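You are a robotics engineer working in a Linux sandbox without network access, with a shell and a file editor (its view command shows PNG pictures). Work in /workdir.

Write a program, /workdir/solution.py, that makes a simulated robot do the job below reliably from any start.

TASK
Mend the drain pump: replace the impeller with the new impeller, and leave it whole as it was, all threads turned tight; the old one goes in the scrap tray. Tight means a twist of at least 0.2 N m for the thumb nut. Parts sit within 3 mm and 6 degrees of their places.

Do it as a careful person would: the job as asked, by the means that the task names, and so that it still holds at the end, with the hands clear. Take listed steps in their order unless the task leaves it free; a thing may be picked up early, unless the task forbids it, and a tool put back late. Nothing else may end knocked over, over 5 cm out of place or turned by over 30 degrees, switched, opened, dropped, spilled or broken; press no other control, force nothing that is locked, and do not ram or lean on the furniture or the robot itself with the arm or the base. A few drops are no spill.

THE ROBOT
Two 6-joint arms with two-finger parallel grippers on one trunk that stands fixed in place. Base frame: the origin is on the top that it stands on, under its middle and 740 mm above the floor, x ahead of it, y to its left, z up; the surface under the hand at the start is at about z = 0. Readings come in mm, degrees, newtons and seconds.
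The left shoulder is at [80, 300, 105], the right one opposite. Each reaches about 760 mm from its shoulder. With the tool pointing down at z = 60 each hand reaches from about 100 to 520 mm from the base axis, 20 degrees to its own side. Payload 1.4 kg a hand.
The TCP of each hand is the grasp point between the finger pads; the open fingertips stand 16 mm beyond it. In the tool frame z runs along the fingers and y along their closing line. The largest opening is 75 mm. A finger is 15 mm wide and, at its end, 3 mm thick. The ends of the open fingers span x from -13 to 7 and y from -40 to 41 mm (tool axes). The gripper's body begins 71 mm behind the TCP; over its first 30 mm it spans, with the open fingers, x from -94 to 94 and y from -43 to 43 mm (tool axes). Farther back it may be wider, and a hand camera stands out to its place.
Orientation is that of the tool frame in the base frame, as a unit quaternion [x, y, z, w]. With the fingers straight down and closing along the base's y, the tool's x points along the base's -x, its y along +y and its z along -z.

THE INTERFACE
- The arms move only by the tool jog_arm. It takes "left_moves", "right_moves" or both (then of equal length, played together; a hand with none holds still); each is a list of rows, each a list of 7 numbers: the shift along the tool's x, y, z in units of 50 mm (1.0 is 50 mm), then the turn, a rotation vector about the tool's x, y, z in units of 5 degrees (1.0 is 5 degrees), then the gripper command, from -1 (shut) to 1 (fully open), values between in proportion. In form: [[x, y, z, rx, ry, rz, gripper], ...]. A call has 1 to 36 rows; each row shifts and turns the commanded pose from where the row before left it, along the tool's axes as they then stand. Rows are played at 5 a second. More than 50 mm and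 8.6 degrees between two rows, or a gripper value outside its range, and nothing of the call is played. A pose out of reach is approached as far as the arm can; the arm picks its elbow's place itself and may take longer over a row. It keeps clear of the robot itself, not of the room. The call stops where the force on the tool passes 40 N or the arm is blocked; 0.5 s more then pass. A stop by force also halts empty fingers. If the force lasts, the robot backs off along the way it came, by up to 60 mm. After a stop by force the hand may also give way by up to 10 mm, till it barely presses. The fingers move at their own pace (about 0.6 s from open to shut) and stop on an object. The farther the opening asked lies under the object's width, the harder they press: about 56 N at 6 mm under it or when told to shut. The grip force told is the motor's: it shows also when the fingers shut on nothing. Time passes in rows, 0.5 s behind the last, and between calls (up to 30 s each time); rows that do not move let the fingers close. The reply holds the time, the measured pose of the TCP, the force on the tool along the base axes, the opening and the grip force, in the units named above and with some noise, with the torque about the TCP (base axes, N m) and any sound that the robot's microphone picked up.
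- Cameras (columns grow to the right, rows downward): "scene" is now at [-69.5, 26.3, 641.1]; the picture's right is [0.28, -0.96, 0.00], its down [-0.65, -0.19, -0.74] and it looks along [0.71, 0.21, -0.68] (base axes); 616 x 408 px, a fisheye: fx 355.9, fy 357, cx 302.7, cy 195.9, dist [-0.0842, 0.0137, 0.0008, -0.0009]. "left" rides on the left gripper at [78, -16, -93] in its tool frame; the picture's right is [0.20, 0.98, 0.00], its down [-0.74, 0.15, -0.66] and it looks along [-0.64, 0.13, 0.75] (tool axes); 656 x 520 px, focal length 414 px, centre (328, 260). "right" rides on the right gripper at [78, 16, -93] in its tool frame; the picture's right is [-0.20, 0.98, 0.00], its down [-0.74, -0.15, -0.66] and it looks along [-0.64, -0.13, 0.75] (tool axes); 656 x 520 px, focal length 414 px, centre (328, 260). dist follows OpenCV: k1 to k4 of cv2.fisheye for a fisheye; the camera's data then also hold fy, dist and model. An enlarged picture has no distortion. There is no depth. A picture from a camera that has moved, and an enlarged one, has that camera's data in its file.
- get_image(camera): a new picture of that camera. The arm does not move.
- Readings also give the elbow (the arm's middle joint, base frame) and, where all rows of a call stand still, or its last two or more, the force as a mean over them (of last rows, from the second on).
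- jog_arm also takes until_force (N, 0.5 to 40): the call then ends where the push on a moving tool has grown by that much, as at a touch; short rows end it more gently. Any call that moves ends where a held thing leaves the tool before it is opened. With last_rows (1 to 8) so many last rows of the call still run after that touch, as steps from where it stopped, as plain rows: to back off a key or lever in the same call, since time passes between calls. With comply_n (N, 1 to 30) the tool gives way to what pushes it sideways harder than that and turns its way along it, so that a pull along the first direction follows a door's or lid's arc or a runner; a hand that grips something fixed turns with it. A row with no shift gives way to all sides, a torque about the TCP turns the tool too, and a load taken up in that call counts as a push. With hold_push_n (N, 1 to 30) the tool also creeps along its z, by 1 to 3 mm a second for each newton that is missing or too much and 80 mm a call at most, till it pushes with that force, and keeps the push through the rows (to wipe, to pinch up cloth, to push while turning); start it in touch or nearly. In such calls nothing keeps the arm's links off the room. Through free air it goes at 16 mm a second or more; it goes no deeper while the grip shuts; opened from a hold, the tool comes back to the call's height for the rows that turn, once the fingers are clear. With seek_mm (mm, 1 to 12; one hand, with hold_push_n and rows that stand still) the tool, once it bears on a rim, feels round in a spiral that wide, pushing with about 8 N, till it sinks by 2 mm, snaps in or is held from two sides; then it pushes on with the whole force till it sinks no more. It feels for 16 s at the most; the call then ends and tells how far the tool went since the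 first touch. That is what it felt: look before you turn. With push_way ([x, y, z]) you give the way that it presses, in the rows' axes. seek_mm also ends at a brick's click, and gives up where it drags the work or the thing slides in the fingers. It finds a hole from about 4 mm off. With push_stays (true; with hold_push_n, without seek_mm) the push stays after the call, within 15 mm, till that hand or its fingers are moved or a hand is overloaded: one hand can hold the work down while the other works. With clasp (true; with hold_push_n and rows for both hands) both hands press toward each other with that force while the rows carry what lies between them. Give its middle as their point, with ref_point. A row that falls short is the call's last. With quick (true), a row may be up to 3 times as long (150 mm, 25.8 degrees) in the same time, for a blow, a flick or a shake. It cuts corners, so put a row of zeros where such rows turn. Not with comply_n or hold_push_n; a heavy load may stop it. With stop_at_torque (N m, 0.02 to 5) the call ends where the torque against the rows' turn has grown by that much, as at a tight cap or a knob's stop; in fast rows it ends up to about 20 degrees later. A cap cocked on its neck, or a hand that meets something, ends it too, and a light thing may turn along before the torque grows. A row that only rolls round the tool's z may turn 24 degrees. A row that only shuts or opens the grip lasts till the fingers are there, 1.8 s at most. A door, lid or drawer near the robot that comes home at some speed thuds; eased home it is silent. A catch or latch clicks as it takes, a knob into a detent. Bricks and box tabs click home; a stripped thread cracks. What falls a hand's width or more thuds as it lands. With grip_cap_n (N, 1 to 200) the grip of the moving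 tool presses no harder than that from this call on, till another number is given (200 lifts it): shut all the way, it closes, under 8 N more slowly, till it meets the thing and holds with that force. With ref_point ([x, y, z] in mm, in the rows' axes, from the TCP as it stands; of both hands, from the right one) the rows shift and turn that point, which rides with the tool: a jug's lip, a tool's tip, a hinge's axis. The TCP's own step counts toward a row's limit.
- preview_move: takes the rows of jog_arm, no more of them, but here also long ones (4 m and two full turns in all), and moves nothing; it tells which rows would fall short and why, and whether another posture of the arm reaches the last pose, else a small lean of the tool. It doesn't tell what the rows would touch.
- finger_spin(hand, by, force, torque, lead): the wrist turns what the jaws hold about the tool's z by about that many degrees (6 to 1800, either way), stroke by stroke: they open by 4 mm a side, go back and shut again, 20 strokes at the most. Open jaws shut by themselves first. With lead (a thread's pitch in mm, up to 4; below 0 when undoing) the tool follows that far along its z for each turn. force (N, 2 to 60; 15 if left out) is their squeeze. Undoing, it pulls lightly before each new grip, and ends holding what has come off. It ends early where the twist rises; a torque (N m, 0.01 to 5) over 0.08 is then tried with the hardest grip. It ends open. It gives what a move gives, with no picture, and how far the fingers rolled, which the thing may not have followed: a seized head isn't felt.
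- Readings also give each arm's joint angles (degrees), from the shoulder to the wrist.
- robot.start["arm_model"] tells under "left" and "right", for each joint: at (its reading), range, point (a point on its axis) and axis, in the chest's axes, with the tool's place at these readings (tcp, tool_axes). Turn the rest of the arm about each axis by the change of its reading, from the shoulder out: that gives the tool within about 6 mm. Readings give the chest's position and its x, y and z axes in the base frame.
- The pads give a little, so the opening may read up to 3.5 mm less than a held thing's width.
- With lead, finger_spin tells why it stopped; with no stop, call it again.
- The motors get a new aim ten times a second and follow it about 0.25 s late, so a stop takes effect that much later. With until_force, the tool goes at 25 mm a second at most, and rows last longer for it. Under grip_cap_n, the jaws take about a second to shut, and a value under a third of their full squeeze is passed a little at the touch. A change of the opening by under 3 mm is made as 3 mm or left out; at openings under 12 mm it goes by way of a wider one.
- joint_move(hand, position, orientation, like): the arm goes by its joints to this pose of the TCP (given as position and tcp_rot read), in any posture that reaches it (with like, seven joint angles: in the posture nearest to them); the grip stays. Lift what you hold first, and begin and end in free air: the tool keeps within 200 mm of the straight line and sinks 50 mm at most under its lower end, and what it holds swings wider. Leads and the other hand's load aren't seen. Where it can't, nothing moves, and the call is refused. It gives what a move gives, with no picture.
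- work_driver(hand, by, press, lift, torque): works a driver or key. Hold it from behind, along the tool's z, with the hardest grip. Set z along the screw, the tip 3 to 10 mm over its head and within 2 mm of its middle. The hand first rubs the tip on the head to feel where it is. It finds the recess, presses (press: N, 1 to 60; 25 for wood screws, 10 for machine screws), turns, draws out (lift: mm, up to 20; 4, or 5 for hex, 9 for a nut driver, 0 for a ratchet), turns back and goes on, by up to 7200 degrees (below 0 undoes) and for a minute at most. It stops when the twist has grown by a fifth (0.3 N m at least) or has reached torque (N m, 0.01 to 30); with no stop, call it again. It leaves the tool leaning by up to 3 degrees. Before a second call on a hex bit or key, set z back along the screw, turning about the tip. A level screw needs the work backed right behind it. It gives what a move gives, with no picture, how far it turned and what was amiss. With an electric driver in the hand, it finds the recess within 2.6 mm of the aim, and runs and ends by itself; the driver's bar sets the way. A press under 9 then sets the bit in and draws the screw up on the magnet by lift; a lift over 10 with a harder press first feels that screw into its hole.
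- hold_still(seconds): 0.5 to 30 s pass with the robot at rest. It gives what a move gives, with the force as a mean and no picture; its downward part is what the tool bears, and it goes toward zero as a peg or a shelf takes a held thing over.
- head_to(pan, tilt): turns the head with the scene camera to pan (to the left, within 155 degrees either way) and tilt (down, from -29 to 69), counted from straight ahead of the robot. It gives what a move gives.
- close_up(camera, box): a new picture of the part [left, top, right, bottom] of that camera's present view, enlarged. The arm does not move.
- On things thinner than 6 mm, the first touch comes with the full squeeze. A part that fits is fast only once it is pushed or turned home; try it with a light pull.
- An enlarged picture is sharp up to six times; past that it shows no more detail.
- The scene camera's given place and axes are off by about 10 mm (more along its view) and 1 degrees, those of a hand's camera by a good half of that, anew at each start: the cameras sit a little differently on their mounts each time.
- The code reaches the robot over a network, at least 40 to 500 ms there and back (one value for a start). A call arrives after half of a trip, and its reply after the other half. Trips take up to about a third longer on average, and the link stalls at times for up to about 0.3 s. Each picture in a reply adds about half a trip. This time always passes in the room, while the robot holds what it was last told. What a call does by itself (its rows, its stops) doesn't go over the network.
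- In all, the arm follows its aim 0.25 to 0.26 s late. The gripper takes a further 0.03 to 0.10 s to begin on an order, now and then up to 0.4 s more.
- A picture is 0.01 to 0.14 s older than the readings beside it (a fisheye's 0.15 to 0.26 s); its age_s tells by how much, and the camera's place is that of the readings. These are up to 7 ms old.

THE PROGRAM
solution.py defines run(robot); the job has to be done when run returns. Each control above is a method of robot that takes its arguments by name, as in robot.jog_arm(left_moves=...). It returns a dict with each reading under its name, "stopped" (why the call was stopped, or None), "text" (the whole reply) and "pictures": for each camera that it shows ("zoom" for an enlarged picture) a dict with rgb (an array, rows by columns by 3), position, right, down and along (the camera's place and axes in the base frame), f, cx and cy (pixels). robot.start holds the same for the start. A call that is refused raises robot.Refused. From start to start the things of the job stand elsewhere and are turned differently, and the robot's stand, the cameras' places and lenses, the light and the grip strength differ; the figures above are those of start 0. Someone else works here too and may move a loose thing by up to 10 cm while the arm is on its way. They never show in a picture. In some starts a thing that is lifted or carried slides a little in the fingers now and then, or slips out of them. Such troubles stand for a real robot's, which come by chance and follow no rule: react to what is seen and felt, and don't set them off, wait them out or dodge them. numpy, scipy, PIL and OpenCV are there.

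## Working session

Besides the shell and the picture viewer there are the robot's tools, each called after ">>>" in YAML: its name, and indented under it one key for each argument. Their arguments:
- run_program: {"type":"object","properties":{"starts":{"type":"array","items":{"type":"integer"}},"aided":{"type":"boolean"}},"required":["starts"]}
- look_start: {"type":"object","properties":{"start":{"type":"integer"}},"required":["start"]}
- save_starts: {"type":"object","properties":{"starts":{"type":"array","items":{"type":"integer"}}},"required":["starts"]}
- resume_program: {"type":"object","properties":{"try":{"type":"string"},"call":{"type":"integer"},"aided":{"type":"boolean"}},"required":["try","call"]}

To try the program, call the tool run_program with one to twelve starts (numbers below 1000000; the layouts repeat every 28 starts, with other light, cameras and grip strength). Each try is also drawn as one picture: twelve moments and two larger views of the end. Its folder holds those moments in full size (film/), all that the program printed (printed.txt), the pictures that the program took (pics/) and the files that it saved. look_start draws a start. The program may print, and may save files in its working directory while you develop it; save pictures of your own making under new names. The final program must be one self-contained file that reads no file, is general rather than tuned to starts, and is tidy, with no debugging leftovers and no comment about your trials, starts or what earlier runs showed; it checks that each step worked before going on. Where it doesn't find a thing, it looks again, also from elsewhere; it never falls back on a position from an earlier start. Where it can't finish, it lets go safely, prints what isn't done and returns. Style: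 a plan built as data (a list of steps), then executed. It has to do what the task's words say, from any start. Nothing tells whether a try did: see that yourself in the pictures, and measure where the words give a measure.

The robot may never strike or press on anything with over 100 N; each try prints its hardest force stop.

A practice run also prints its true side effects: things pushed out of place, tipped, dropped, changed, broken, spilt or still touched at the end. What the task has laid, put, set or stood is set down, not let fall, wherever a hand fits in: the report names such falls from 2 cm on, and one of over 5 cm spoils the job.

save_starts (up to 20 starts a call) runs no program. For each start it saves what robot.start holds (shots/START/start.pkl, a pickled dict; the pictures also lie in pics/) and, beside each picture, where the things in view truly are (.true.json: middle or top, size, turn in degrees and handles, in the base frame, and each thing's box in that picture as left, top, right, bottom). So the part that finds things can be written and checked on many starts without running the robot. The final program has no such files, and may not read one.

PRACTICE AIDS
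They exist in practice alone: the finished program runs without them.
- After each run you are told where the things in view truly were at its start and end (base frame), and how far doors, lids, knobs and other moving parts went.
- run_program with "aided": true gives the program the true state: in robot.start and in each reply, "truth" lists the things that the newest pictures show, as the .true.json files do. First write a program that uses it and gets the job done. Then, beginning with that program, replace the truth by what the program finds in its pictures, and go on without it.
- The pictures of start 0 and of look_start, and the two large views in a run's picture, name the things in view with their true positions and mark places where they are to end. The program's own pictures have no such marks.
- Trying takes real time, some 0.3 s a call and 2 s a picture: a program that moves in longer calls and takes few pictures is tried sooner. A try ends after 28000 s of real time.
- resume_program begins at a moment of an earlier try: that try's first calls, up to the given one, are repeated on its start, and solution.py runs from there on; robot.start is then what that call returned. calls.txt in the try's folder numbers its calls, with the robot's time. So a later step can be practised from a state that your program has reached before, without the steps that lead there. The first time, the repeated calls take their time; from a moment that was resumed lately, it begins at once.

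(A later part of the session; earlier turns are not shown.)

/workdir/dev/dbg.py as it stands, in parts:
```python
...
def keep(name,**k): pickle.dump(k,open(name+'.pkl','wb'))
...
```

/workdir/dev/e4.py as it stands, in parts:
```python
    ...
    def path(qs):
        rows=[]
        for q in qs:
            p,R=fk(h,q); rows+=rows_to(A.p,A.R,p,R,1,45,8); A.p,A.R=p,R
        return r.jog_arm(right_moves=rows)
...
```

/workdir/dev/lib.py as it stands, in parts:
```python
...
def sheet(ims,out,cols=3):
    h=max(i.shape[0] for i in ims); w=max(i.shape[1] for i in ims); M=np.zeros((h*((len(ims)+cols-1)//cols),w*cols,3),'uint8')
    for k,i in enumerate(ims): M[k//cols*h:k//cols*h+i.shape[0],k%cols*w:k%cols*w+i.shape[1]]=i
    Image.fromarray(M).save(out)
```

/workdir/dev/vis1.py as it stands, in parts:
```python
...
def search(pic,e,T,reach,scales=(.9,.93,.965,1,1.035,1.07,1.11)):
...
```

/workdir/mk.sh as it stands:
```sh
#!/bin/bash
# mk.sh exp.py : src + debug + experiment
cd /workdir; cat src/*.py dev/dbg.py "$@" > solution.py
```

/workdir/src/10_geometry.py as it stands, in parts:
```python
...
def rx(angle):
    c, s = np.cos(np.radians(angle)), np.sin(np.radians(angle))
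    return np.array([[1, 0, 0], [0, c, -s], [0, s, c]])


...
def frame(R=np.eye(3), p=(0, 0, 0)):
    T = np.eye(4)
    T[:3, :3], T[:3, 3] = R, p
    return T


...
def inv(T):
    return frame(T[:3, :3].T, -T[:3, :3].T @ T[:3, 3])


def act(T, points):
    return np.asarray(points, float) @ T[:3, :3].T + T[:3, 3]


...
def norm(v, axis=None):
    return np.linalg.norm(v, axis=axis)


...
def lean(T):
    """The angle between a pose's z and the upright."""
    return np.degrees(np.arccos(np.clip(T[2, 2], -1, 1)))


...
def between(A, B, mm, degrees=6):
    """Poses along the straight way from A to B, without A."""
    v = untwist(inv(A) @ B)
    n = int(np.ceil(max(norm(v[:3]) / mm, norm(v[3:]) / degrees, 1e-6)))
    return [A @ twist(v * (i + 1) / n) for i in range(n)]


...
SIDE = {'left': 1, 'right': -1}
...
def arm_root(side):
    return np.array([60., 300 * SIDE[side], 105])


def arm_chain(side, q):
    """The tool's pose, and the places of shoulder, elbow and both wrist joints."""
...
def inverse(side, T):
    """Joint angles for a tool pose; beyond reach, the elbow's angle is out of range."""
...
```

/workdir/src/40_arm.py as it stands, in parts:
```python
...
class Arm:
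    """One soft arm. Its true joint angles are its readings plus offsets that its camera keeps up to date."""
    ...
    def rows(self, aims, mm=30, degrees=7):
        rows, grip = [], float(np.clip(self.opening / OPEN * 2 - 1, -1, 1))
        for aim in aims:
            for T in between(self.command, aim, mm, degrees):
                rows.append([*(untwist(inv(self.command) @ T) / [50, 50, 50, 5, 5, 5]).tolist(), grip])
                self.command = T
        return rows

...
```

View /tmp/m.png

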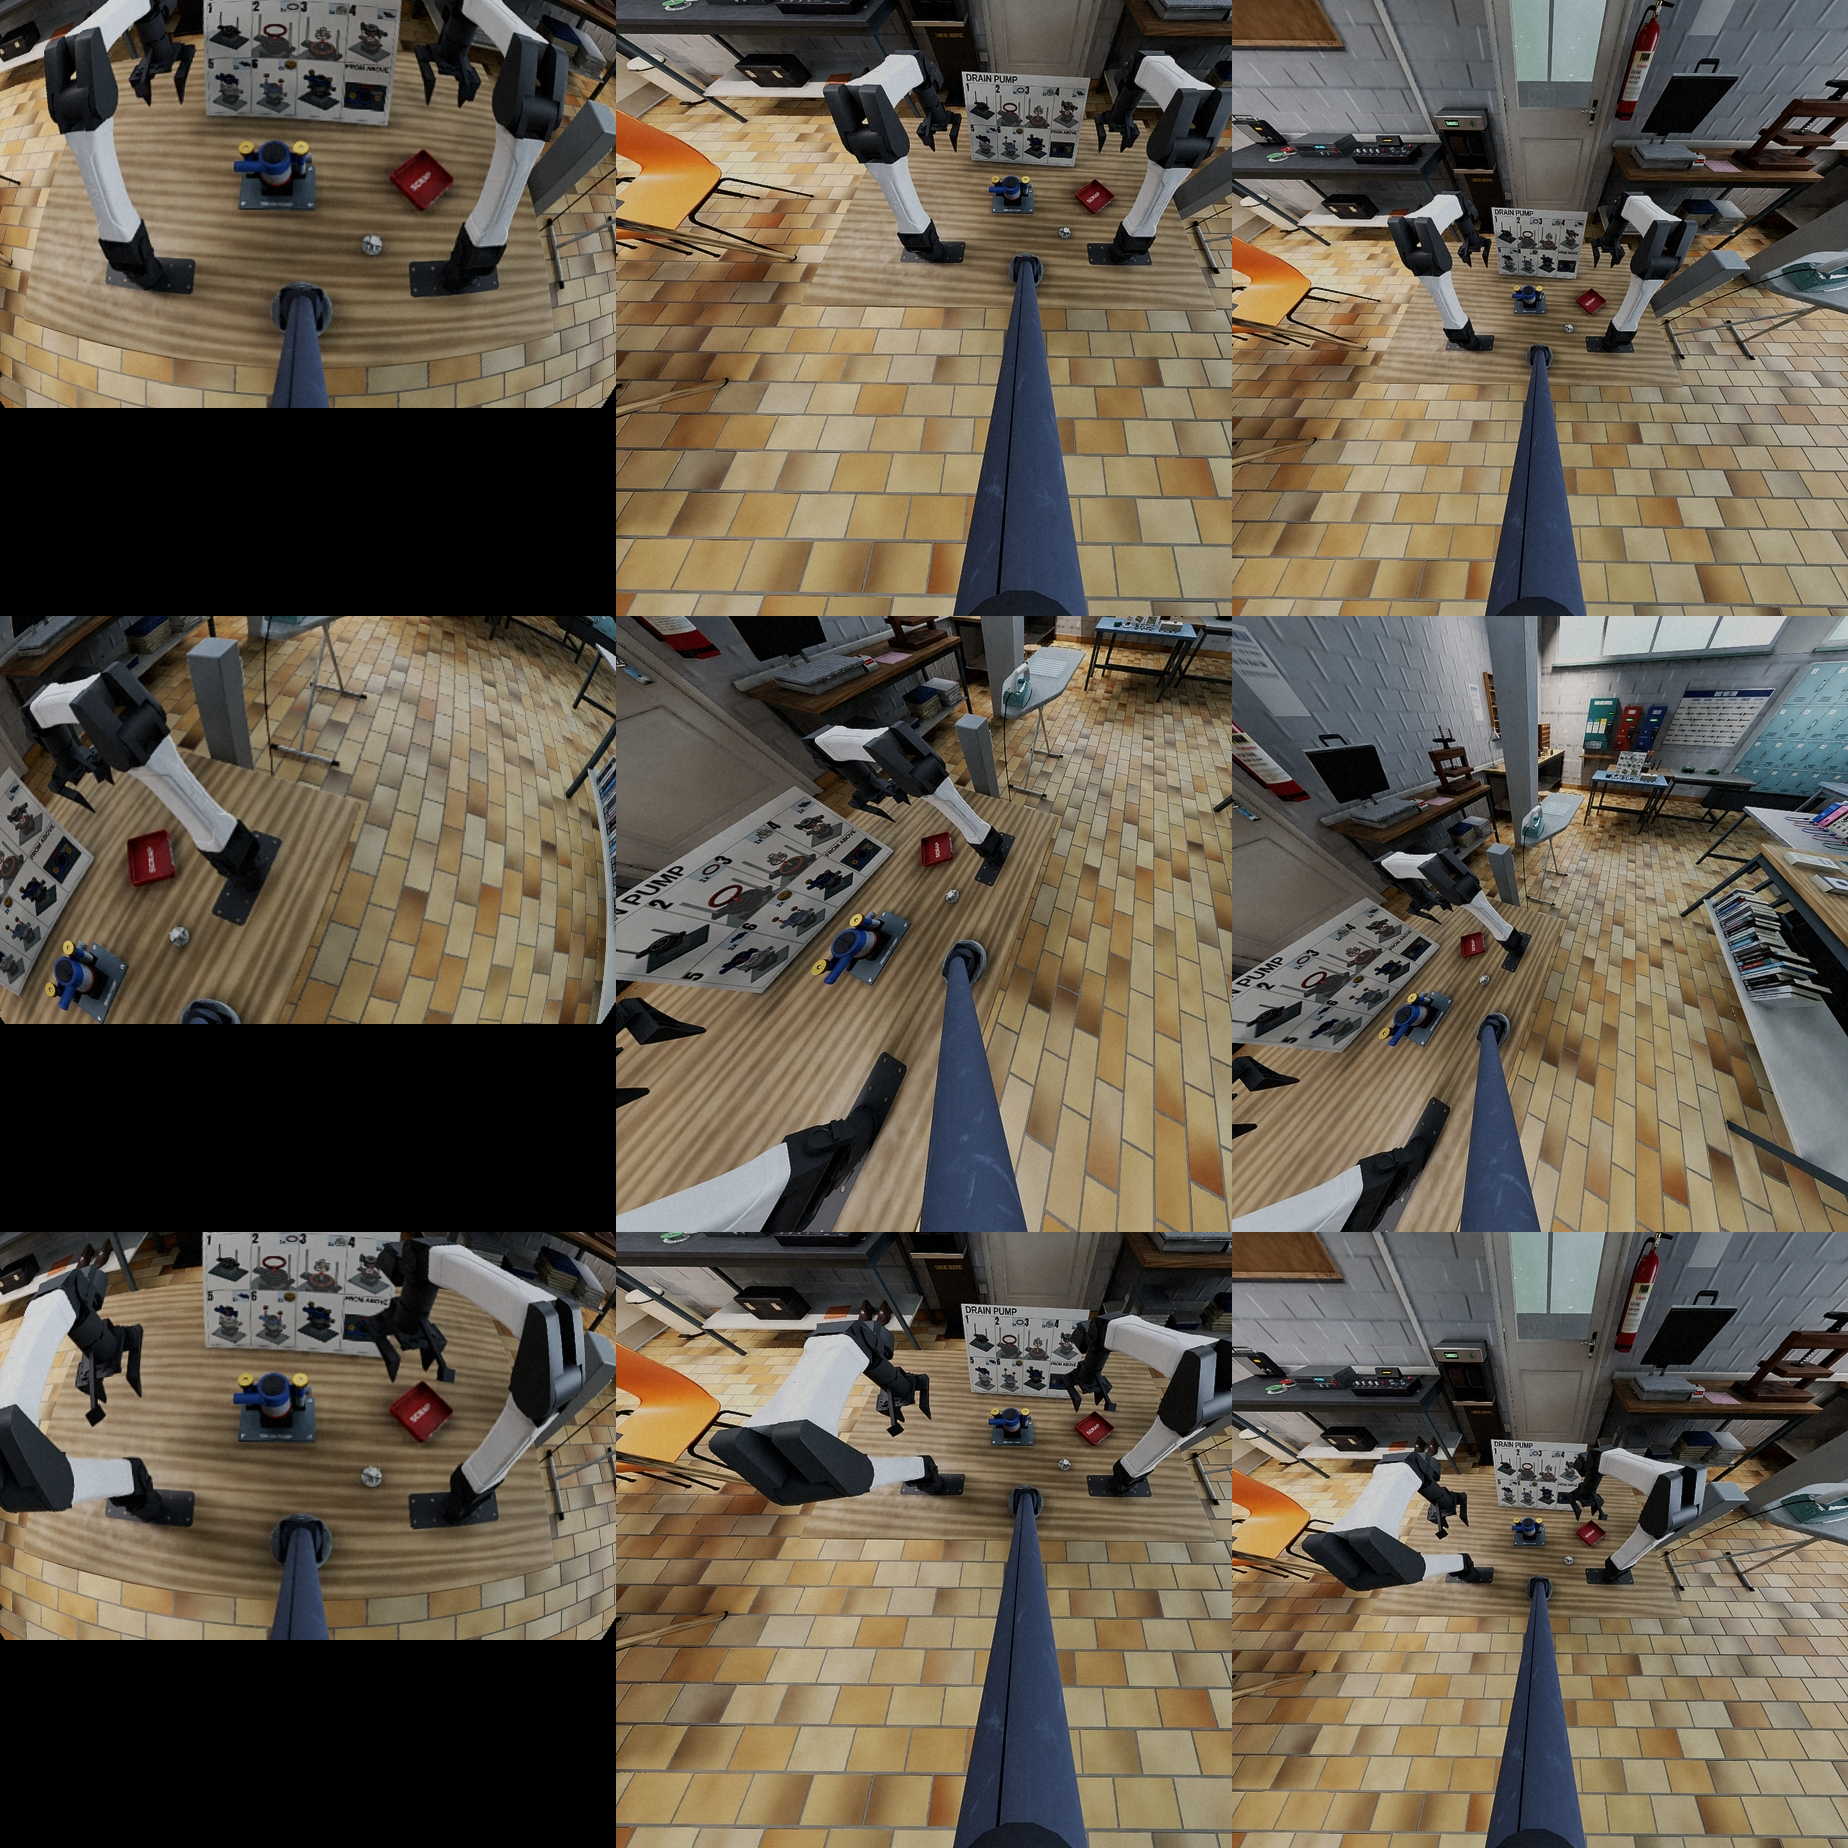

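```bash
cd /workdir && cat > /tmp/a.py <<'E'
import sys,re; sys.path.insert(0,'/workdir/dev'); from lib import *
d=pickle.load(open('runs/022_start0/guard.pkl','rb'))
S=[]
for o in d['out']:
    m=re.search(r"short: row 2 \(row 2: the arm would meet the robot's body; short by ([\d.]+) mm and ([\d.]+)",o['text'])
    if m and float(m[2])<2:
        P0,P1=o['P0'],o['P1']; v=P0[:3,3]-P1[:3,3]; T=frame(P1[:3,:3],P1[:3,3]+v/norm(v)*float(m[1])); S.append((o['kind'],o['g'],T))
        if o['text2']:
            m2=re.search(r"short by ([\d.]+)",o['text2']); print(m[1],m2 and m2[1],round(norm(between(P0,P1,20)[-2][:3,3]-P1[:3,3])))
pickle.dump((S,d['ql']),open('dev/guard.pkl','wb'))
for kind in ('root','mast'):
    print(kind); rows=[]
    for k,g,T in S:
        if k==kind:
            c=act(inv(T),(*(arm_root('right')[:2] if k=='root' else (-15,0)),T[2,3]+90))
            rows.append((round(np.degrees(np.arctan2(c[1],c[0]))),round(np.hypot(c[0],c[1])),round(T[2,3]),int(g),round(lean(T@frame(rx(180))))))
    rows.sort(); print(rows[::3])
E
python3 /tmp/a.py
```

```text
38.0 17.0 20
70.0 51.0 19
12.0 None 18
100.0 80.0 19
59.0 40.0 20
70.0 51.0 19
17.0 None 20
141.0 122.0 19
41.0 21.0 20
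123.0 104.0 19
43.0 23.0 20
109.0 90.0 19
119.0 101.0 18
49.0 31.0 19
41.0 19.0 18
8.0 None 19
48.0 28.0 20
71.0 52.0 19
68.0 50.0 19
80.0 58.0 20
69.0 51.0 18
75.0 56.0 19
60.0 42.0 18
59.0 40.0 19
73.0 51.0 20
84.0 65.0 19
61.0 41.0 20
59.0 41.0 19
82.0 63.0 18
82.0 63.0 19
root
[(-118, 162, 52, 0, 17), (-112, 115, 115, 1, 8), (-106, 135, 51, 1, 19), (-103, 149, 64, 1, 17), (-100, 120, 90, 1, 8), (-97, 132, 55, 0, 8), (-95, 109, 119, 0, 16), (-89, 136, 25, 0, 4), (-86, 122, 83, 0, 15), (-82, 111, 120, 0, 8), (-80, 131, 36, 1, 9), (-76, 109, 123, 1, 8), (-74, 143, 22, 1, 7), (-69, 95, 111, 1, 15), (-67, 115, 114, 1, 9), (-60, 84, 98, 0, 16), (-59, 124, 36, 1, 1), (-57, 121, 31, 1, 8), (-51, 73, 92, 0, 18), (-44, 72, 120, 1, 11), (-41, 105, 65, 1, 2), (-37, 85, 58, 1, 8), (-32, 83, 59, 1, 4), (-29, 92, 124, 1, 3), (-24, 98, 125, 1, 9), (-22, 89, 56, 0, 5), (-18, 107, 52, 0, 1), (-11, 145, 24, 0, 4), (-9, 126, 59, 1, 1), (-5, 154, 45, 0, 13), (3, 168, 22, 0, 13), (11, 116, 98, 0, 7), (14, 75, 130, 1, 3), (20, 161, 30, 0, 19), (27, 149, 59, 1, 6), (36, 134, 52, 1, 6), (39, 89, 109, 1, 18), (44, 117, 55, 1, 10), (51, 87, 135, 1, 6), (55, 99, 123, 1, 4), (58, 120, 24, 1, 5), (67, 123, 54, 1, 5), (72, 95, 124, 1, 15), (73, 125, 31, 1, 11), (75, 119, 85, 1, 5), (77, 86, 135, 1, 17), (82, 135, 61, 1, 5), (84, 117, 92, 0, 8), (87, 109, 115, 1, 10), (93, 113, 107, 0, 0), (99, 125, 74, 0, 1), (104, 138, 22, 1, 4), (107, 135, 58, 0, 2), (109, 141, 31, 0, 16)]
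mast
[(-179, 115, 64, 1, 0), (-174, 81, 146, 0, 16), (-169, 102, 143, 0, 2), (-165, 108, 85, 1, 13), (-153, 122, 104, 0, 0), (-151, 110, 125, 1, 6), (-112, 124, 111, 1, 10), (-54, 103, 46, 0, 1), (-36, 79, 49, 0, 7), (-31, 102, 37, 1, 8), (-15, 57, 65, 1, 7), (-10, 75, 118, 0, 15), (-2, 90, 75, 0, 9), (2, 104, 86, 0, 0), (9, 92, 99, 1, 7), (14, 113, 81, 0, 20), (18, 117, 46, 0, 1), (23, 118, 54, 1, 15), (30, 94, 97, 0, 6), (37, 23, 104, 0, 8), (41, 107, 49, 0, 6), (50, 20, 107, 1, 13), (59, 15, 142, 1, 11), (60, 111, 54, 0, 7), (65, 82, 69, 1, 5), (67, 27, 120, 0, 17), (74, 71, 132, 1, 8), (78, 71, 133, 1, 2), (82, 115, 37, 1, 10), (86, 89, 106, 1, 7), (90, 80, 110, 0, 0), (90, 119, 25, 1, 11), (97, 73, 122, 1, 2), (100, 100, 69, 1, 0), (102, 111, 61, 0, 5), (108, 70, 147, 0, 13), (109, 99, 74, 0, 2), (112, 73, 130, 1, 7), (119, 125, 35, 1, 6), (124, 81, 131, 1, 10), (126, 105, 90, 0, 6), (136, 146, 50, 0, 6), (140, 134, 59, 1, 5), (144, 141, 51, 0, 8), (148, 104, 147, 0, 14), (150, 128, 92, 1, 14), (153, 117, 120, 0, 6), (156, 123, 90, 0, 7), (160, 134, 50, 1, 12), (164, 118, 83, 1, 5), (167, 113, 95, 1, 2), (169, 141, 21, 1, 13), (174, 98, 132, 0, 12), (176, 104, 110, 1, 19), (178, 102, 115, 1, 5)]
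```

```bash
cd /workdir && cat > dev/fitguard.py <<'E'
import sys,re; sys.path.insert(0,'/workdir/dev'); from lib import *
from scipy.optimize import least_squares
S,ql=pickle.load(open('dev/guard.pkl','rb'))
def seg(p,a,b):
    ab=b-a; t=np.clip(((p-a)*ab).sum(-1)/np.maximum((ab*ab).sum(-1),1e-9),0,1); return norm(p-a-t[...,None]*ab,-1)
D=[(k,T,arm_chain('right',inverse('right',T))[1]) for k,g,T in S if k!='arm']
TT=np.array([T for k,T,j in D]); J=np.array([j for k,T,j in D]); kind=np.array([k for k,T,j in D]); root=arm_root('right')
def parts(x,K):
    h=x[:4*K].reshape(K,4); o=x[4*K:]
    P=np.einsum('nij,kj->nki',TT[:,:3,:3],h[:,:3])+TT[:,None,:3,3]
    d1=seg(P,root*[1,1,0]+[0,0,o[0]],root*[1,1,0]+[0,0,o[1]])-o[2]
    d2=seg(P,np.array([o[3],0,0]),np.array([o[4],0,600]))-25
    d3=seg(P,J[:,None,0],J[:,None,1])-o[5]
    d4=norm(P-[o[6],0,o[7]],-1)-o[8]
    return np.stack([d1,d2,d3,d4],-1)-h[:,3,None]
best=None; rng=np.random.default_rng(int(sys.argv[2])); K=int(sys.argv[1])
H=np.array([[0,0,-10,40],[-44,0,-100,60],[78,0,-93,30],[-44,0,-160,50],[-30,0,-50,50],[30,0,-80,40],[-80,0,-80,40]])[:K]
for it in range(25):
    x0=np.r_[(H+rng.normal(0,10,H.shape)*[1,.3,1,1]).ravel(),np.array([20,105,60,0,-160,40,0,20,50])+rng.normal(0,12,9)]
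    f=least_squares(lambda x: np.r_[parts(x,K).min((1,2)),.01*(x-x0)],x0,loss='soft_l1',f_scale=1.5,max_nfev=60)
    if best is None or f.cost<best.cost: best=f
x=best.x; p=parts(x,K); r=p.min((1,2)); print(best.cost,np.percentile(r,[0,2,10,50,90,98,100])); print(x[:4*K].reshape(K,4),x[4*K:]); print(np.bincount(p.reshape(len(p),-1).argmin(1),minlength=4*K).reshape(K,4))
E
python3 dev/fitguard.py 5 0 & python3 dev/fitguard.py 7 1; wait
```

```text
1349.386194548622 [-14.03 -10.07  -5.44  -0.03   6.16  12.12  21.94]
[[   2.54   35.23  -11.4    10.5 ]
 [ -55.13   31.29  -71.5    37.98]
 [  86.36   19.31 -114.04   10.45]
 [ -73.02  -51.8   -86.23   27.99]
 [  -2.95  -40.69   -6.45    8.85]] [  -0.44   48.08   85.24   49.91 -215.05   50.25  -17.1    17.7    49.76]
[[21 45 20  0]
 [ 3 66  8  0]
 [ 1 29 35  0]
 [ 0 17  4  0]
 [41  7 29  0]]
1098.8080793791935 [-13.52  -9.78  -5.23  -0.02   4.7   10.77  23.41]
[[  -1.87   31.34   -3.55   12.56]
 [ -68.62   44.34  -63.9    21.88]
 [  86.07   19.41 -119.32   10.26]
 [ -65.32  -43.51  -99.76   36.73]
 [  -2.13  -39.76   -0.19    6.25]
 [  11.83  -14.07 -109.23   22.64]
 [ -47.05   11.34  -96.24   49.02]] [  19.89   42.04   88.69   42.7  -191.81   51.58   -8.41   28.3    66.87]
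[[28 23 18 31]
 [ 2 41  4  2]
 [ 0 28 35  0]
 [ 0 16  5  0]
 [42  2 27  5]
 [ 0  3  1  0]
 [ 0 13  0  0]]
```

```bash
cd /workdir && cat > /tmp/a.py <<'E'
import sys,re; sys.path.insert(0,'/workdir/dev'); from lib import *
ims=[]
def fish(d,P):
    c=(P-d['position'])@np.c_[d['right'],d['down'],d['along']]; r=np.hypot(c[...,0],c[...,1])+1e-9; a=np.arctan2(r,c[...,2])
    k=a*np.polyval([*d['dist'][::-1],1],a*a)/r
    return np.stack([c[...,0]*k*d['f']+d['cx']-.5,c[...,1]*k*d['fy']+d['cy']-.5],-1)
for v in ('v0','v1'):
    d=pickle.load(open(f'runs/022_start0/{v}.pkl','rb'))['scene']
    X,Y=np.meshgrid(np.arange(750,-250,-1.5),np.arange(700,-800,-1.5),indexing='ij')
    m=cv2.remap(d['rgb'],fish(d,np.stack([X,Y,0*X],-1)).astype('float32'),None,cv2.INTER_CUBIC)
    for x in range(-200,750,100):
        for y in range(-700,701,100): cv2.circle(m,(int((700-y)/1.5),int((750-x)/1.5)),3 if x or y else 6,(0,255,0),-1)
    ims.append(m)
sheet(ims,'/tmp/m.png',2)
E
python3 /tmp/a.py
```

```text
(no output)
```

View /tmp/m.png

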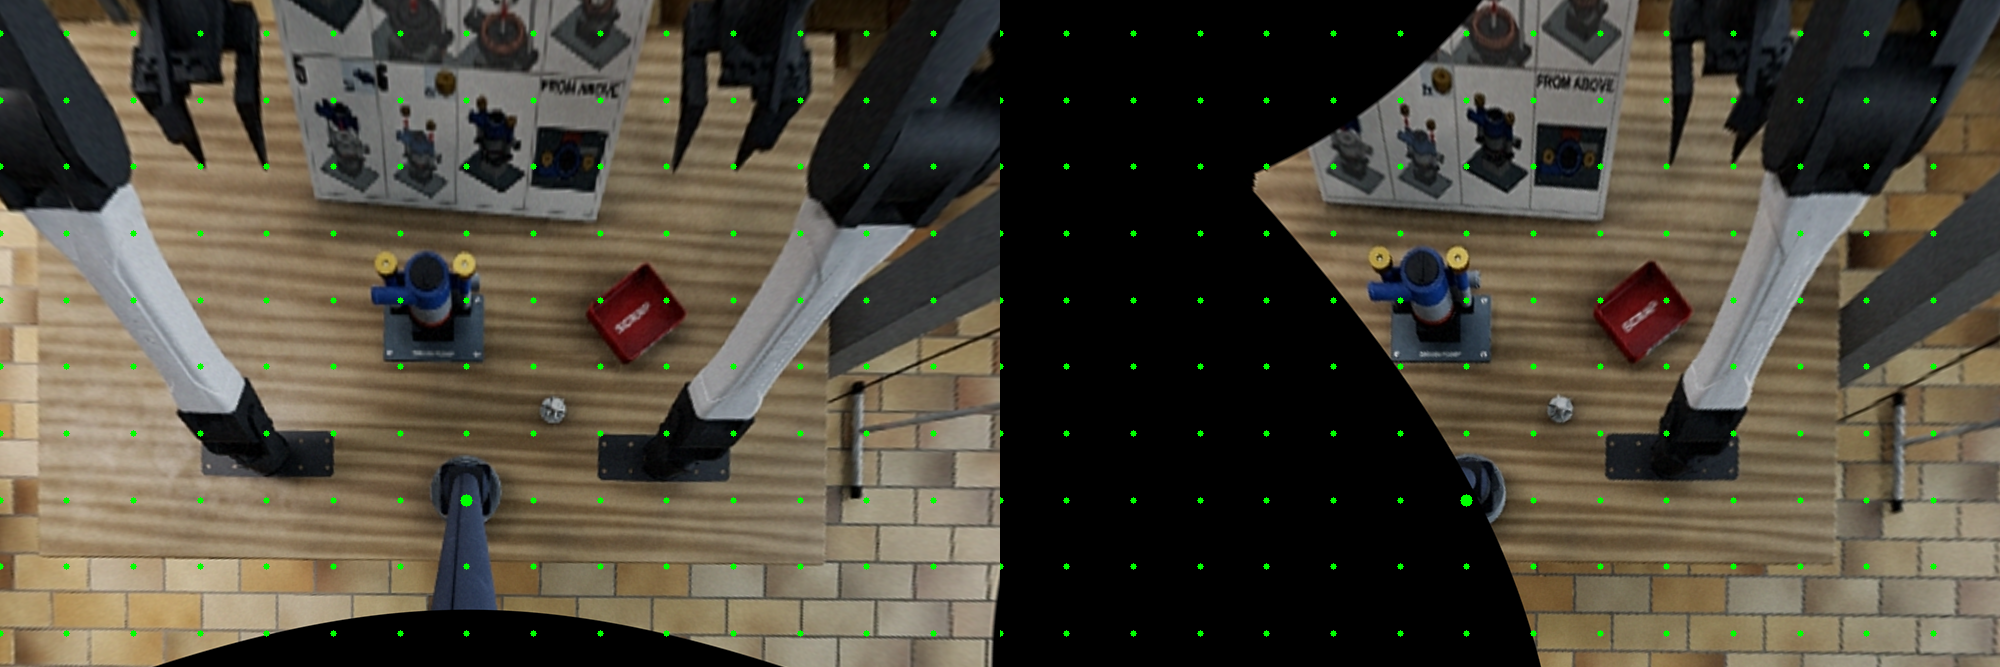

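```bash
cd /workdir && cat > dev/fitguard.py <<'E'
import sys,re; sys.path.insert(0,'/workdir/dev'); from lib import *
from scipy.optimize import least_squares
S,ql=pickle.load(open('dev/guard.pkl','rb'))
def seg(p,a,b):
    ab=b-a; t=np.clip(((p-a)*ab).sum(-1)/np.maximum((ab*ab).sum(-1),1e-9),0,1); return norm(p-a-t[...,None]*ab,-1)
kindw=sys.argv[1]
D=[(k,T,arm_chain('right',inverse('right',T))[1],g) for k,g,T in S if k==kindw]
TT=np.array([d[1] for d in D]); J=np.array([d[2] for d in D]); root=arm_root('right'); G=np.array([d[3] for d in D])
def hand(h,w):
    P=[]
    for s in (1,-1):
        for z,t in ((17,3),(0,6),(-20,12),(-40,20),(-58,25)):
            for x in (5,-7+(z-17)*.9): P.append((x,s*(w/2+t),z,0))
        for x in (5,-50,-100): P.append((x,s*(w/2+25),-66,0))
    P+=[(-44,0,-100,h[0]),(-44,0,-150,h[1]),(20,0,-92,22),(h[2],h[3],h[4],h[5])]
    return np.array(P,float)
def cyl(p,r,h): 
    d=np.stack([np.hypot(p[...,0],p[...,1])-r,p[...,2]-h],-1); return norm(np.maximum(d,0),-1)+np.minimum(d.max(-1),0)
def box(p,a): 
    d=abs(p)-a; return norm(np.maximum(d,0),-1)+np.minimum(d.max(-1),0)
def parts(x,useg):
    o=x[6:]; H=np.array([hand(x,75),hand(x,37.5)])[((G==0)&useg).astype(int)]
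    P=np.einsum('nij,nkj->nki',TT[:,:3,:3],H[...,:3])+TT[:,None,:3,3]
    if kindw=='root':
        p=P-root*[1,1,0]
        ds=[box(p,o[:3]),cyl(p,o[3],o[4]),seg(P,J[:,None,0],J[:,None,1])-o[5],norm(P-J[:,None,0],-1)-o[6]]
    else: ds=[cyl(P-[o[0],0,0],o[1],o[2]),seg(P,np.array([o[3],0,0]),np.array([o[4],0,600]))-o[5],cyl(P-[o[0],0,0],o[6],o[7])]
    return np.stack(ds,-1)-H[...,3,None]-o[-1]
rng=np.random.default_rng(0)
for useg in (False,True):
  best=None
  for it in range(12):
    x1=np.r_[48,40,84,16,-100,28,[36,100,20,40,70,35,40,20] if kindw=='root' else [0,52,20,0,-160,25,40,60,20]]; x0=x1+rng.normal(0,7,len(x1))
    f=least_squares(lambda x: np.r_[parts(x,useg).min((1,2)),.05*(x-x1)],x0,loss='soft_l1',f_scale=1.5,max_nfev=60)
    if best is None or f.cost<best.cost: best=f
  x=best.x; p=parts(x,useg); r=p.min((1,2)); print(kindw,useg,best.cost,np.percentile(r,[0,2,10,50,90,98,100]),x); print(np.bincount(p.min(1).argmin(1)),np.bincount(p.min(2).argmin(1)))
E
python3 dev/fitguard.py root & python3 dev/fitguard.py mast; wait
```

```text
root False 266.7589940509225 [-10.74  -5.98  -2.93   0.02   2.9    5.01   7.71] [  48.     40.     77.53   19.39 -147.84   28.23    3.2    73.62   37.23   23.66   93.22    2.77    4.7    45.33]
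[18 19 35 90] [13  0  4  3  6  2  6  2  6  1  6  5  0 17  1 10  3 10  1  7  1 11  0  4  3  0  0  0  7 33]
root True 801.7734692520061 [-7.61 -6.8  -4.47 -0.17 13.17 17.64 19.49] [  71.14   40.     80.18   20.76 -114.21   19.91   71.42  134.67   85.26   40.     70.     67.93   76.79  -25.45]
[ 17   0  21 124] [10  0  5  4  7  1  6  0  3  0  5  0  0 11  3 10  3  8  2 10  1  6  0  3  0  0 28  0  3 33]
mast False 438.2339342539377 [-14.85  -6.33  -3.43  -0.07   4.27   9.14  24.68] [  59.91   40.     90.17   18.92 -108.85    9.39    4.09   36.34   35.08   27.34 -178.59    7.49   15.79   83.55   17.66]
[ 26 102  36] [13 10  8 11  4  3  3  4  3  4  1  0 24  5  0  1  0  1  0  0  0  0  2  0  2  6 27  0  5 27]
mast True 939.8729232016507 [-17.74 -10.7   -5.86  -0.14   9.43  17.1   23.03] [  55.57   32.69   88.94   19.48 -113.93    8.2     0.3    64.17   45.34   21.89 -163.58   31.61   49.25   96.18   -4.23]
[16 97 51] [10  9  9  8  3  6  3  6  7  3  2  1 24  5  0  1  0  0  0  0  0  0  2  0  1  8 23  0  6 27]
```

```bash
cd /workdir && cat > dev/fitguard.py <<'E'
import sys,re; sys.path.insert(0,'/workdir/dev'); from lib import *
from scipy.optimize import least_squares
S,ql=pickle.load(open('dev/guard.pkl','rb'))
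def seg(p,a,b):
    ab=b-a; t=np.clip(((p-a)*ab).sum(-1)/np.maximum((ab*ab).sum(-1),1e-9),0,1); return norm(p-a-t[...,None]*ab,-1)
D=[(k,T,arm_chain('right',inverse('right',T))[1],g) for k,g,T in S if k!='arm']
TT=np.array([d[1] for d in D]); J=np.array([d[2] for d in D]); root=arm_root('right'); K=np.array([d[0] for d in D])
def hand(h,w=75):
    P=[]
    for s in (1,-1):
        for z,t in ((17,3),(0,6),(-20,12),(-40,20),(-58,25)):
            for x in (5,-7+(z-17)*.9): P.append((x,s*(w/2+t),z,0))
        for x in (5,-50,-100): P.append((x,s*(w/2+25),-66,0))
    P+=[(-44,0,-100,h[0]),(-44,0,-150,h[1]),(20,0,-92,22),(h[2],h[3],h[4],h[5])]
    return np.array(P,float)
def cyl(p,r,h): 
    d=np.stack([np.hypot(p[...,0],p[...,1])-r,p[...,2]-h],-1); return norm(np.maximum(d,0),-1)+np.minimum(d.max(-1),0)
def parts(x):
    o=x[6:]; H=hand(x)
    P=np.einsum('nij,kj->nki',TT[:,:3,:3],H[...,:3])+TT[:,None,:3,3]; p=P-root*[1,1,0]
    u=J[:,1]-J[:,0]; u/=norm(u,1)[:,None]
    ds=[seg(p,np.array([0,-o[0],o[1]]),np.array([0,o[0],o[1]]))-o[2],seg(p,np.array([0,0,0]),np.array([0,0,o[3]]))-o[4],seg(P,(J[:,0]+u*o[5])[:,None],J[:,None,1])-o[6],
        seg(P,np.array([o[7],0,0]),np.array([o[8],0,600]))-o[9],norm(P-[o[10],0,o[11]],-1)-o[12]]
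    return np.stack(ds,-1)-H[...,3,None]
rng=np.random.default_rng(int(sys.argv[1]));best=None
for it in range(12):
    x1=np.r_[48,40,84,16,-105,26, 70,10,60,80,70,0,55, 15,-160,40,0,10,70]; x0=x1+rng.normal(0,8,len(x1))
    f=least_squares(lambda x: np.r_[parts(x).min((1,2)),.05*(x-x1)],x0,loss='soft_l1',f_scale=1.5,max_nfev=60)
    if best is None or f.cost<best.cost: best=f
x=best.x; p=parts(x); r=p.min((1,2)); print(best.cost,[np.percentile(r[K==k],[0,2,10,50,90,98,100]) for k in('root','mast')],x); print(np.bincount(p.min(1).argmin(1)),np.bincount(p.min(2).argmin(1)))
E
python3 dev/fitguard.py 0 & python3 dev/fitguard.py 1; wait; ls runs/015_start0 runs/015_start0/film | head -70 | tr '\n' ' '
```

```text
929.9273768708173 [array([-11.21,  -8.52,  -2.78,   0.07,   3.56,   5.41,   7.54]), array([-14.9 ,  -7.99,  -4.38,  -0.01,   5.93,  12.84,  25.72])] [  60.51   40.     89.06   19.36 -112.52   10.91   69.14   24.75   53.81   90.44   69.16   -8.7    47.15   32.54 -188.04   24.57   -8.16   24.37   65.4 ]
[ 18  24 120 115  49] [37 15 12  8  3  6  8  7 11  3  6  2 25 31  1  6  3 11  1  6  1 11  2  3  5  6 27  0 10 59]
929.8760064450787 [array([-11.12,  -8.43,  -2.8 ,  -0.02,   3.62,   5.47,   7.53]), array([-14.84,  -7.98,  -4.35,  -0.01,   5.9 ,  12.78,  25.73])] [  60.56   40.     89.17   19.35 -112.43   10.92   68.66   24.63   54.11   90.78   69.17   -9.43   46.92   32.68 -188.52   24.55   -8.11   24.38   65.35]
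[ 18  23 121 115  49] [37 15 12  8  4  6  7  7 10  3  7  2 25 31  1  6  3 11  1  6  1 11  2  3  5  6 27  0 10 59]
runs/015_start0: calls.pkl calls.txt film film.png fit0335_1.jpg fit0335_2.jpg fit0335_3.jpg fit0335_4.jpg fit0337_1.jpg fit0339_1.jpg fit0342_1.jpg fit0346_1.jpg fit0348_1.jpg fit0348_2.jpg fit0350_1.jpg fit0350_2.jpg fit0352_1.jpg fit0352_2.jpg fit0354_1.jpg fit0354_2.jpg fit0356_1.jpg fit0356_2.jpg fit0358_1.jpg fit0358_2.jpg fit0360_1.jpg fit0360_2.jpg hover.pkl log.txt pics printed.txt pushed.pkl solution.py  runs/015_start0/film: 00_534s.png 01_534s.png 02_562s.png 03_562s.png 04_562s.png 05_562s.png 06_594s.png 07_594s.png 08_594s.png 09_594s.png 10_594s.png 11_594s.png 
```

```bash
cd /workdir
cat > dev/e19.py <<'E'
def run(robot):
    r=robot; out=[]
    def fish(d,P):
        c=(P-d['position'])@np.c_[d['right'],d['down'],d['along']]; r=np.hypot(c[...,0],c[...,1])+1e-9; a=np.arctan2(r,c[...,2])
        k=a*np.polyval([*d['dist'][::-1],1],a*a)/r
        return np.stack([c[...,0]*k*d['f']+d['cx']-.5,c[...,1]*k*d['fy']+d['cy']-.5],-1)
    q={s:Arm(r,s).q for s in SIDE}; seen=set(); rng=np.random.default_rng()
    for pan,tilt in ((0,60),(-130,66)):
        r.head_to(pan=pan,tilt=tilt); o=r.get_image(camera='scene'); d=o['pictures']['scene']; Z={}
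        for t in o['truth']:
            rad={'pump volute':130,'new impeller':60,'scrap tray':110,'pump leaflet':330}.get(t['name'])
            if rad and t['name'] not in seen:
                c=np.array(t['centre'])+rng.normal(0,8,3); u=fish(d,c); h=min(200,rad/norm(c-d['position'])*d['f']); u=u.clip(h,[616-h,408-h])
                Z[t['name']]=r.close_up(camera='scene',box=[int(x) for x in (*(u-h),*(u+h))])['pictures']['zoom']; seen.add(t['name'])
        out.append(dict(scene=d,zooms=Z,truth=o['truth'],q=q,start={s:r.start[s+'_position'] for s in SIDE}))
        if 'pump leaflet' in seen: break
    keep('survey',views=out)
E
./mk.sh dev/e19.py
```

```text
(no output)
```

>>> run_program:
  starts: [0,1,2,3,4,5,6,7,8]
  aided: true

```text
start 0: the program ran to its end; ended at 4 s after 6 calls; force stops 0; side effects: none; picture: runs/023_start0/film.png
truly, at the start (base frame, mm): pump volute middle [250.0, 44.0, 80.0], turned -90.0 degrees; lint chamber middle [250.0, 57.0, 112.0], turned -90.0 degrees; new impeller middle [130.0, -131.0, 12.0], turned -48.0 degrees; thumb nut middle [250.0, 96.0, 132.0], turned -90.0 degrees; thumb nut middle [250.0, 4.0, 132.0], turned -90.0 degrees; scrap top [269.0, -249.0, 4.0], turned -51.0 degrees; scrap tray middle [269.0, -249.0, 11.0], turned -51.0 degrees; pump leaflet middle [521.0, 12.0, 133.0], turned -94.0 degrees
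truly, at the end (base frame, mm): seal ring middle [250.0, 50.0, 62.0], turned -90.0 degrees; pump volute middle [250.0, 44.0, 80.0], turned -90.0 degrees; lint chamber middle [250.0, 57.0, 112.0], turned -90.0 degrees; new impeller middle [130.0, -131.0, 12.0], turned -48.0 degrees; thumb nut middle [250.0, 96.0, 132.0], turned -90.0 degrees; thumb nut middle [250.0, 4.0, 132.0], turned -90.0 degrees; scrap top [269.0, -249.0, 4.0], turned -51.0 degrees; scrap tray middle [269.0, -249.0, 11.0], turned -51.0 degrees; pump leaflet middle [521.0, 12.0, 133.0], turned -94.0 degrees

start 1: the program ran to its end; ended at 4 s after 6 calls; force stops 0; side effects: none; picture: runs/023_start1/film.png
truly, at the start (base frame, mm): seal ring middle [250.0, 50.0, 62.0], turned -90.0 degrees; pump volute middle [250.0, 44.0, 80.0], turned -90.0 degrees; lint chamber middle [250.0, 57.0, 112.0], turned -90.0 degrees; new impeller middle [84.0, 70.0, 12.0], turned -54.0 degrees; thumb nut middle [250.0, 96.0, 132.0], turned -90.0 degrees; thumb nut middle [250.0, 4.0, 132.0], turned -90.0 degrees; scrap top [252.0, -119.0, 4.0], turned -104.0 degrees; scrap tray middle [252.0, -119.0, 11.0], turned -104.0 degrees; pump leaflet middle [527.0, 80.0, 133.0], turned -80.0 degrees
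truly, at the end (base frame, mm): seal ring middle [250.0, 50.0, 62.0], turned -90.0 degrees; pump volute middle [250.0, 44.0, 80.0], turned -90.0 degrees; lint chamber middle [250.0, 57.0, 112.0], turned -90.0 degrees; new impeller middle [84.0, 70.0, 12.0], turned -54.0 degrees; thumb nut middle [250.0, 96.0, 132.0], turned -90.0 degrees; thumb nut middle [250.0, 4.0, 132.0], turned -90.0 degrees; scrap top [252.0, -119.0, 4.0], turned -104.0 degrees; scrap tray middle [252.0, -119.0, 11.0], turned -104.0 degrees; pump leaflet middle [527.0, 80.0, 133.0], turned -80.0 degrees

start 2: the program ran to its end; ended at 2 s after 5 calls; force stops 0; side effects: none; picture: runs/023_start2/film.png
truly, at the start (base frame, mm): pump volute middle [200.0, 44.0, 80.0], turned -90.0 degrees; lint chamber middle [200.0, 57.0, 112.0], turned -90.0 degrees; thumb nut middle [200.0, 96.0, 132.0], turned -90.0 degrees; thumb nut middle [200.0, 4.0, 132.0], turned -90.0 degrees; scrap top [141.0, -164.0, 4.0], turned -149.0 degrees; pump leaflet middle [477.0, -18.0, 133.0], turned -90.0 degrees; scrap tray middle [141.0, -164.0, 11.0], turned -149.0 degrees
truly, at the end (base frame, mm): pump volute middle [200.0, 44.0, 80.0], turned -90.0 degrees; lint chamber middle [200.0, 57.0, 112.0], turned -90.0 degrees; thumb nut middle [200.0, 96.0, 132.0], turned -90.0 degrees; thumb nut middle [200.0, 4.0, 132.0], turned -90.0 degrees; scrap top [141.0, -164.0, 4.0], turned -149.0 degrees; pump leaflet middle [477.0, -18.0, 133.0], turned -90.0 degrees; scrap tray middle [141.0, -164.0, 11.0], turned -149.0 degrees

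start 3: the program ran to its end; ended at 2 s after 6 calls; force stops 0; side effects: none; picture: runs/023_start3/film.png
truly, at the start (base frame, mm): seal ring middle [250.0, 50.0, 62.0], turned -90.0 degrees; pump volute middle [250.0, 44.0, 80.0], turned -90.0 degrees; lint chamber middle [250.0, 57.0, 112.0], turned -90.0 degrees; new impeller middle [46.0, -100.0, 12.0], turned 122.0 degrees; thumb nut middle [250.0, 96.0, 132.0], turned -90.0 degrees; thumb nut middle [250.0, 4.0, 132.0], turned -90.0 degrees; scrap top [152.0, -140.0, 4.0], turned 171.0 degrees; pump leaflet middle [503.0, 146.0, 133.0], turned -94.0 degrees; scrap tray middle [152.0, -140.0, 11.0], turned 171.0 degrees
truly, at the end (base frame, mm): pump volute middle [250.0, 44.0, 80.0], turned -90.0 degrees; lint chamber middle [250.0, 57.0, 112.0], turned -90.0 degrees; new impeller middle [46.0, -100.0, 12.0], turned 122.0 degrees; thumb nut middle [250.0, 96.0, 132.0], turned -90.0 degrees; thumb nut middle [250.0, 4.0, 132.0], turned -90.0 degrees; scrap top [152.0, -140.0, 4.0], turned 171.0 degrees; pump leaflet middle [503.0, 146.0, 133.0], turned -94.0 degrees; scrap tray middle [152.0, -140.0, 11.0], turned 171.0 degrees

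start 4: the program ran to its end; ended at 2 s after 6 calls; force stops 0; side effects: none; picture: runs/023_start4/film.png
truly, at the start (base frame, mm): seal ring middle [250.0, 0.0, 62.0], turned -90.0 degrees; pump volute middle [250.0, -6.0, 80.0], turned -90.0 degrees; lint chamber middle [250.0, 7.0, 112.0], turned -90.0 degrees; new impeller middle [96.0, -176.0, 12.0], turned -144.0 degrees; thumb nut middle [250.0, 46.0, 132.0], turned -90.0 degrees; thumb nut middle [250.0, -46.0, 132.0], turned -90.0 degrees; scrap top [277.0, -218.0, 4.0], turned -66.0 degrees; scrap tray middle [277.0, -218.0, 11.0], turned -66.0 degrees; pump leaflet middle [553.0, -126.0, 133.0], turned -84.0 degrees
truly, at the end (base frame, mm): seal ring middle [250.0, 0.0, 62.0], turned -90.0 degrees; pump volute middle [250.0, -6.0, 80.0], turned -90.0 degrees; lint chamber middle [250.0, 7.0, 112.0], turned -90.0 degrees; new impeller middle [96.0, -176.0, 12.0], turned -144.0 degrees; thumb nut middle [250.0, 46.0, 132.0], turned -90.0 degrees; thumb nut middle [250.0, -46.0, 132.0], turned -90.0 degrees; scrap top [277.0, -218.0, 4.0], turned -66.0 degrees; scrap tray middle [277.0, -218.0, 11.0], turned -66.0 degrees; pump leaflet middle [553.0, -126.0, 133.0], turned -84.0 degrees

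start 5: the program ran to its end; ended at 2 s after 6 calls; force stops 0; side effects: none; picture: runs/023_start5/film.png
truly, at the start (base frame, mm): pump volute middle [250.0, 144.0, 80.0], turned -90.0 degrees; lint chamber middle [250.0, 157.0, 112.0], turned -90.0 degrees; new impeller middle [148.0, -9.0, 12.0], turned -61.0 degrees; thumb nut middle [250.0, 196.0, 132.0], turned -90.0 degrees; thumb nut middle [250.0, 104.0, 132.0], turned -90.0 degrees; scrap top [230.0, -130.0, 4.0], turned -112.0 degrees; pump leaflet middle [512.0, 26.0, 133.0], turned -82.0 degrees; scrap tray middle [230.0, -130.0, 11.0], turned -112.0 degrees
truly, at the end (base frame, mm): pump volute middle [250.0, 144.0, 80.0], turned -90.0 degrees; lint chamber middle [250.0, 157.0, 112.0], turned -90.0 degrees; new impeller middle [148.0, -9.0, 12.0], turned -61.0 degrees; thumb nut middle [250.0, 196.0, 132.0], turned -90.0 degrees; thumb nut middle [250.0, 104.0, 132.0], turned -90.0 degrees; scrap top [230.0, -130.0, 4.0], turned -112.0 degrees; pump leaflet middle [512.0, 26.0, 133.0], turned -82.0 degrees; scrap tray middle [230.0, -130.0, 11.0], turned -112.0 degrees

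start 6: the program ran to its end; ended at 2 s after 6 calls; force stops 0; side effects: none; picture: runs/023_start6/film.png
truly, at the start (base frame, mm): pump volute middle [250.0, 144.0, 80.0], turned -90.0 degrees; lint chamber middle [250.0, 157.0, 112.0], turned -90.0 degrees; new impeller middle [270.0, 284.0, 12.0], turned 110.0 degrees; thumb nut middle [250.0, 196.0, 132.0], turned -90.0 degrees; thumb nut middle [250.0, 104.0, 132.0], turned -90.0 degrees; scrap top [183.0, -157.0, 4.0], turned 29.0 degrees; scrap tray middle [183.0, -157.0, 11.0], turned 29.0 degrees; pump leaflet middle [516.0, 80.0, 133.0], turned -77.0 degrees
truly, at the end (base frame, mm): seal ring middle [250.0, 150.0, 62.0], turned -90.0 degrees; pump volute middle [250.0, 144.0, 80.0], turned -90.0 degrees; lint chamber middle [250.0, 157.0, 112.0], turned -90.0 degrees; new impeller middle [270.0, 284.0, 12.0], turned 110.0 degrees; thumb nut middle [250.0, 196.0, 132.0], turned -90.0 degrees; thumb nut middle [250.0, 104.0, 132.0], turned -90.0 degrees; scrap top [183.0, -157.0, 4.0], turned 29.0 degrees; scrap tray middle [183.0, -157.0, 11.0], turned 29.0 degrees; pump leaflet middle [516.0, 80.0, 133.0], turned -77.0 degrees

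start 7: the program ran to its end; ended at 2 s after 6 calls; force stops 0; side effects: none; picture: runs/023_start7/film.png
truly, at the start (base frame, mm): seal ring middle [250.0, 50.0, 62.0], turned -90.0 degrees; pump volute middle [250.0, 44.0, 80.0], turned -90.0 degrees; lint chamber middle [250.0, 57.0, 112.0], turned -90.0 degrees; new impeller middle [63.0, -88.0, 12.0], turned 0.0 degrees; thumb nut middle [250.0, 96.0, 132.0], turned -90.0 degrees; thumb nut middle [250.0, 4.0, 132.0], turned -90.0 degrees; scrap top [233.0, -228.0, 4.0], turned -92.0 degrees; scrap tray middle [233.0, -228.0, 11.0], turned -92.0 degrees; pump leaflet middle [541.0, 42.0, 133.0], turned -85.0 degrees
truly, at the end (base frame, mm): seal ring middle [250.0, 50.0, 62.0], turned -90.0 degrees; pump volute middle [250.0, 44.0, 80.0], turned -90.0 degrees; lint chamber middle [250.0, 57.0, 112.0], turned -90.0 degrees; new impeller middle [63.0, -88.0, 12.0], turned 0.0 degrees; thumb nut middle [250.0, 96.0, 132.0], turned -90.0 degrees; thumb nut middle [250.0, 4.0, 132.0], turned -90.0 degrees; scrap top [233.0, -228.0, 4.0], turned -92.0 degrees; scrap tray middle [233.0, -228.0, 11.0], turned -92.0 degrees; pump leaflet middle [541.0, 42.0, 133.0], turned -85.0 degrees

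start 8: the program ran to its end; ended at 3 s after 6 calls; force stops 0; side effects: none; picture: runs/023_start8/film.png
truly, at the start (base frame, mm): pump volute middle [250.0, 44.0, 80.0], turned -90.0 degrees; lint chamber middle [250.0, 57.0, 112.0], turned -90.0 degrees; new impeller middle [82.0, -53.0, 12.0], turned 31.0 degrees; thumb nut middle [250.0, 96.0, 132.0], turned -90.0 degrees; thumb nut middle [250.0, 4.0, 132.0], turned -90.0 degrees; scrap top [251.0, -133.0, 4.0], turned -96.0 degrees; pump leaflet middle [512.0, 72.0, 133.0], turned -103.0 degrees; scrap tray middle [251.0, -133.0, 11.0], turned -96.0 degrees
truly, at the end (base frame, mm): seal ring middle [250.0, 50.0, 62.0], turned -90.0 degrees; pump volute middle [250.0, 44.0, 80.0], turned -90.0 degrees; lint chamber middle [250.0, 57.0, 112.0], turned -90.0 degrees; new impeller middle [82.0, -53.0, 12.0], turned 31.0 degrees; thumb nut middle [250.0, 96.0, 132.0], turned -90.0 degrees; thumb nut middle [250.0, 4.0, 132.0], turned -90.0 degrees; scrap top [251.0, -133.0, 4.0], turned -96.0 degrees; pump leaflet middle [512.0, 72.0, 133.0], turned -103.0 degrees; scrap tray middle [251.0, -133.0, 11.0], turned -96.0 degrees
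```

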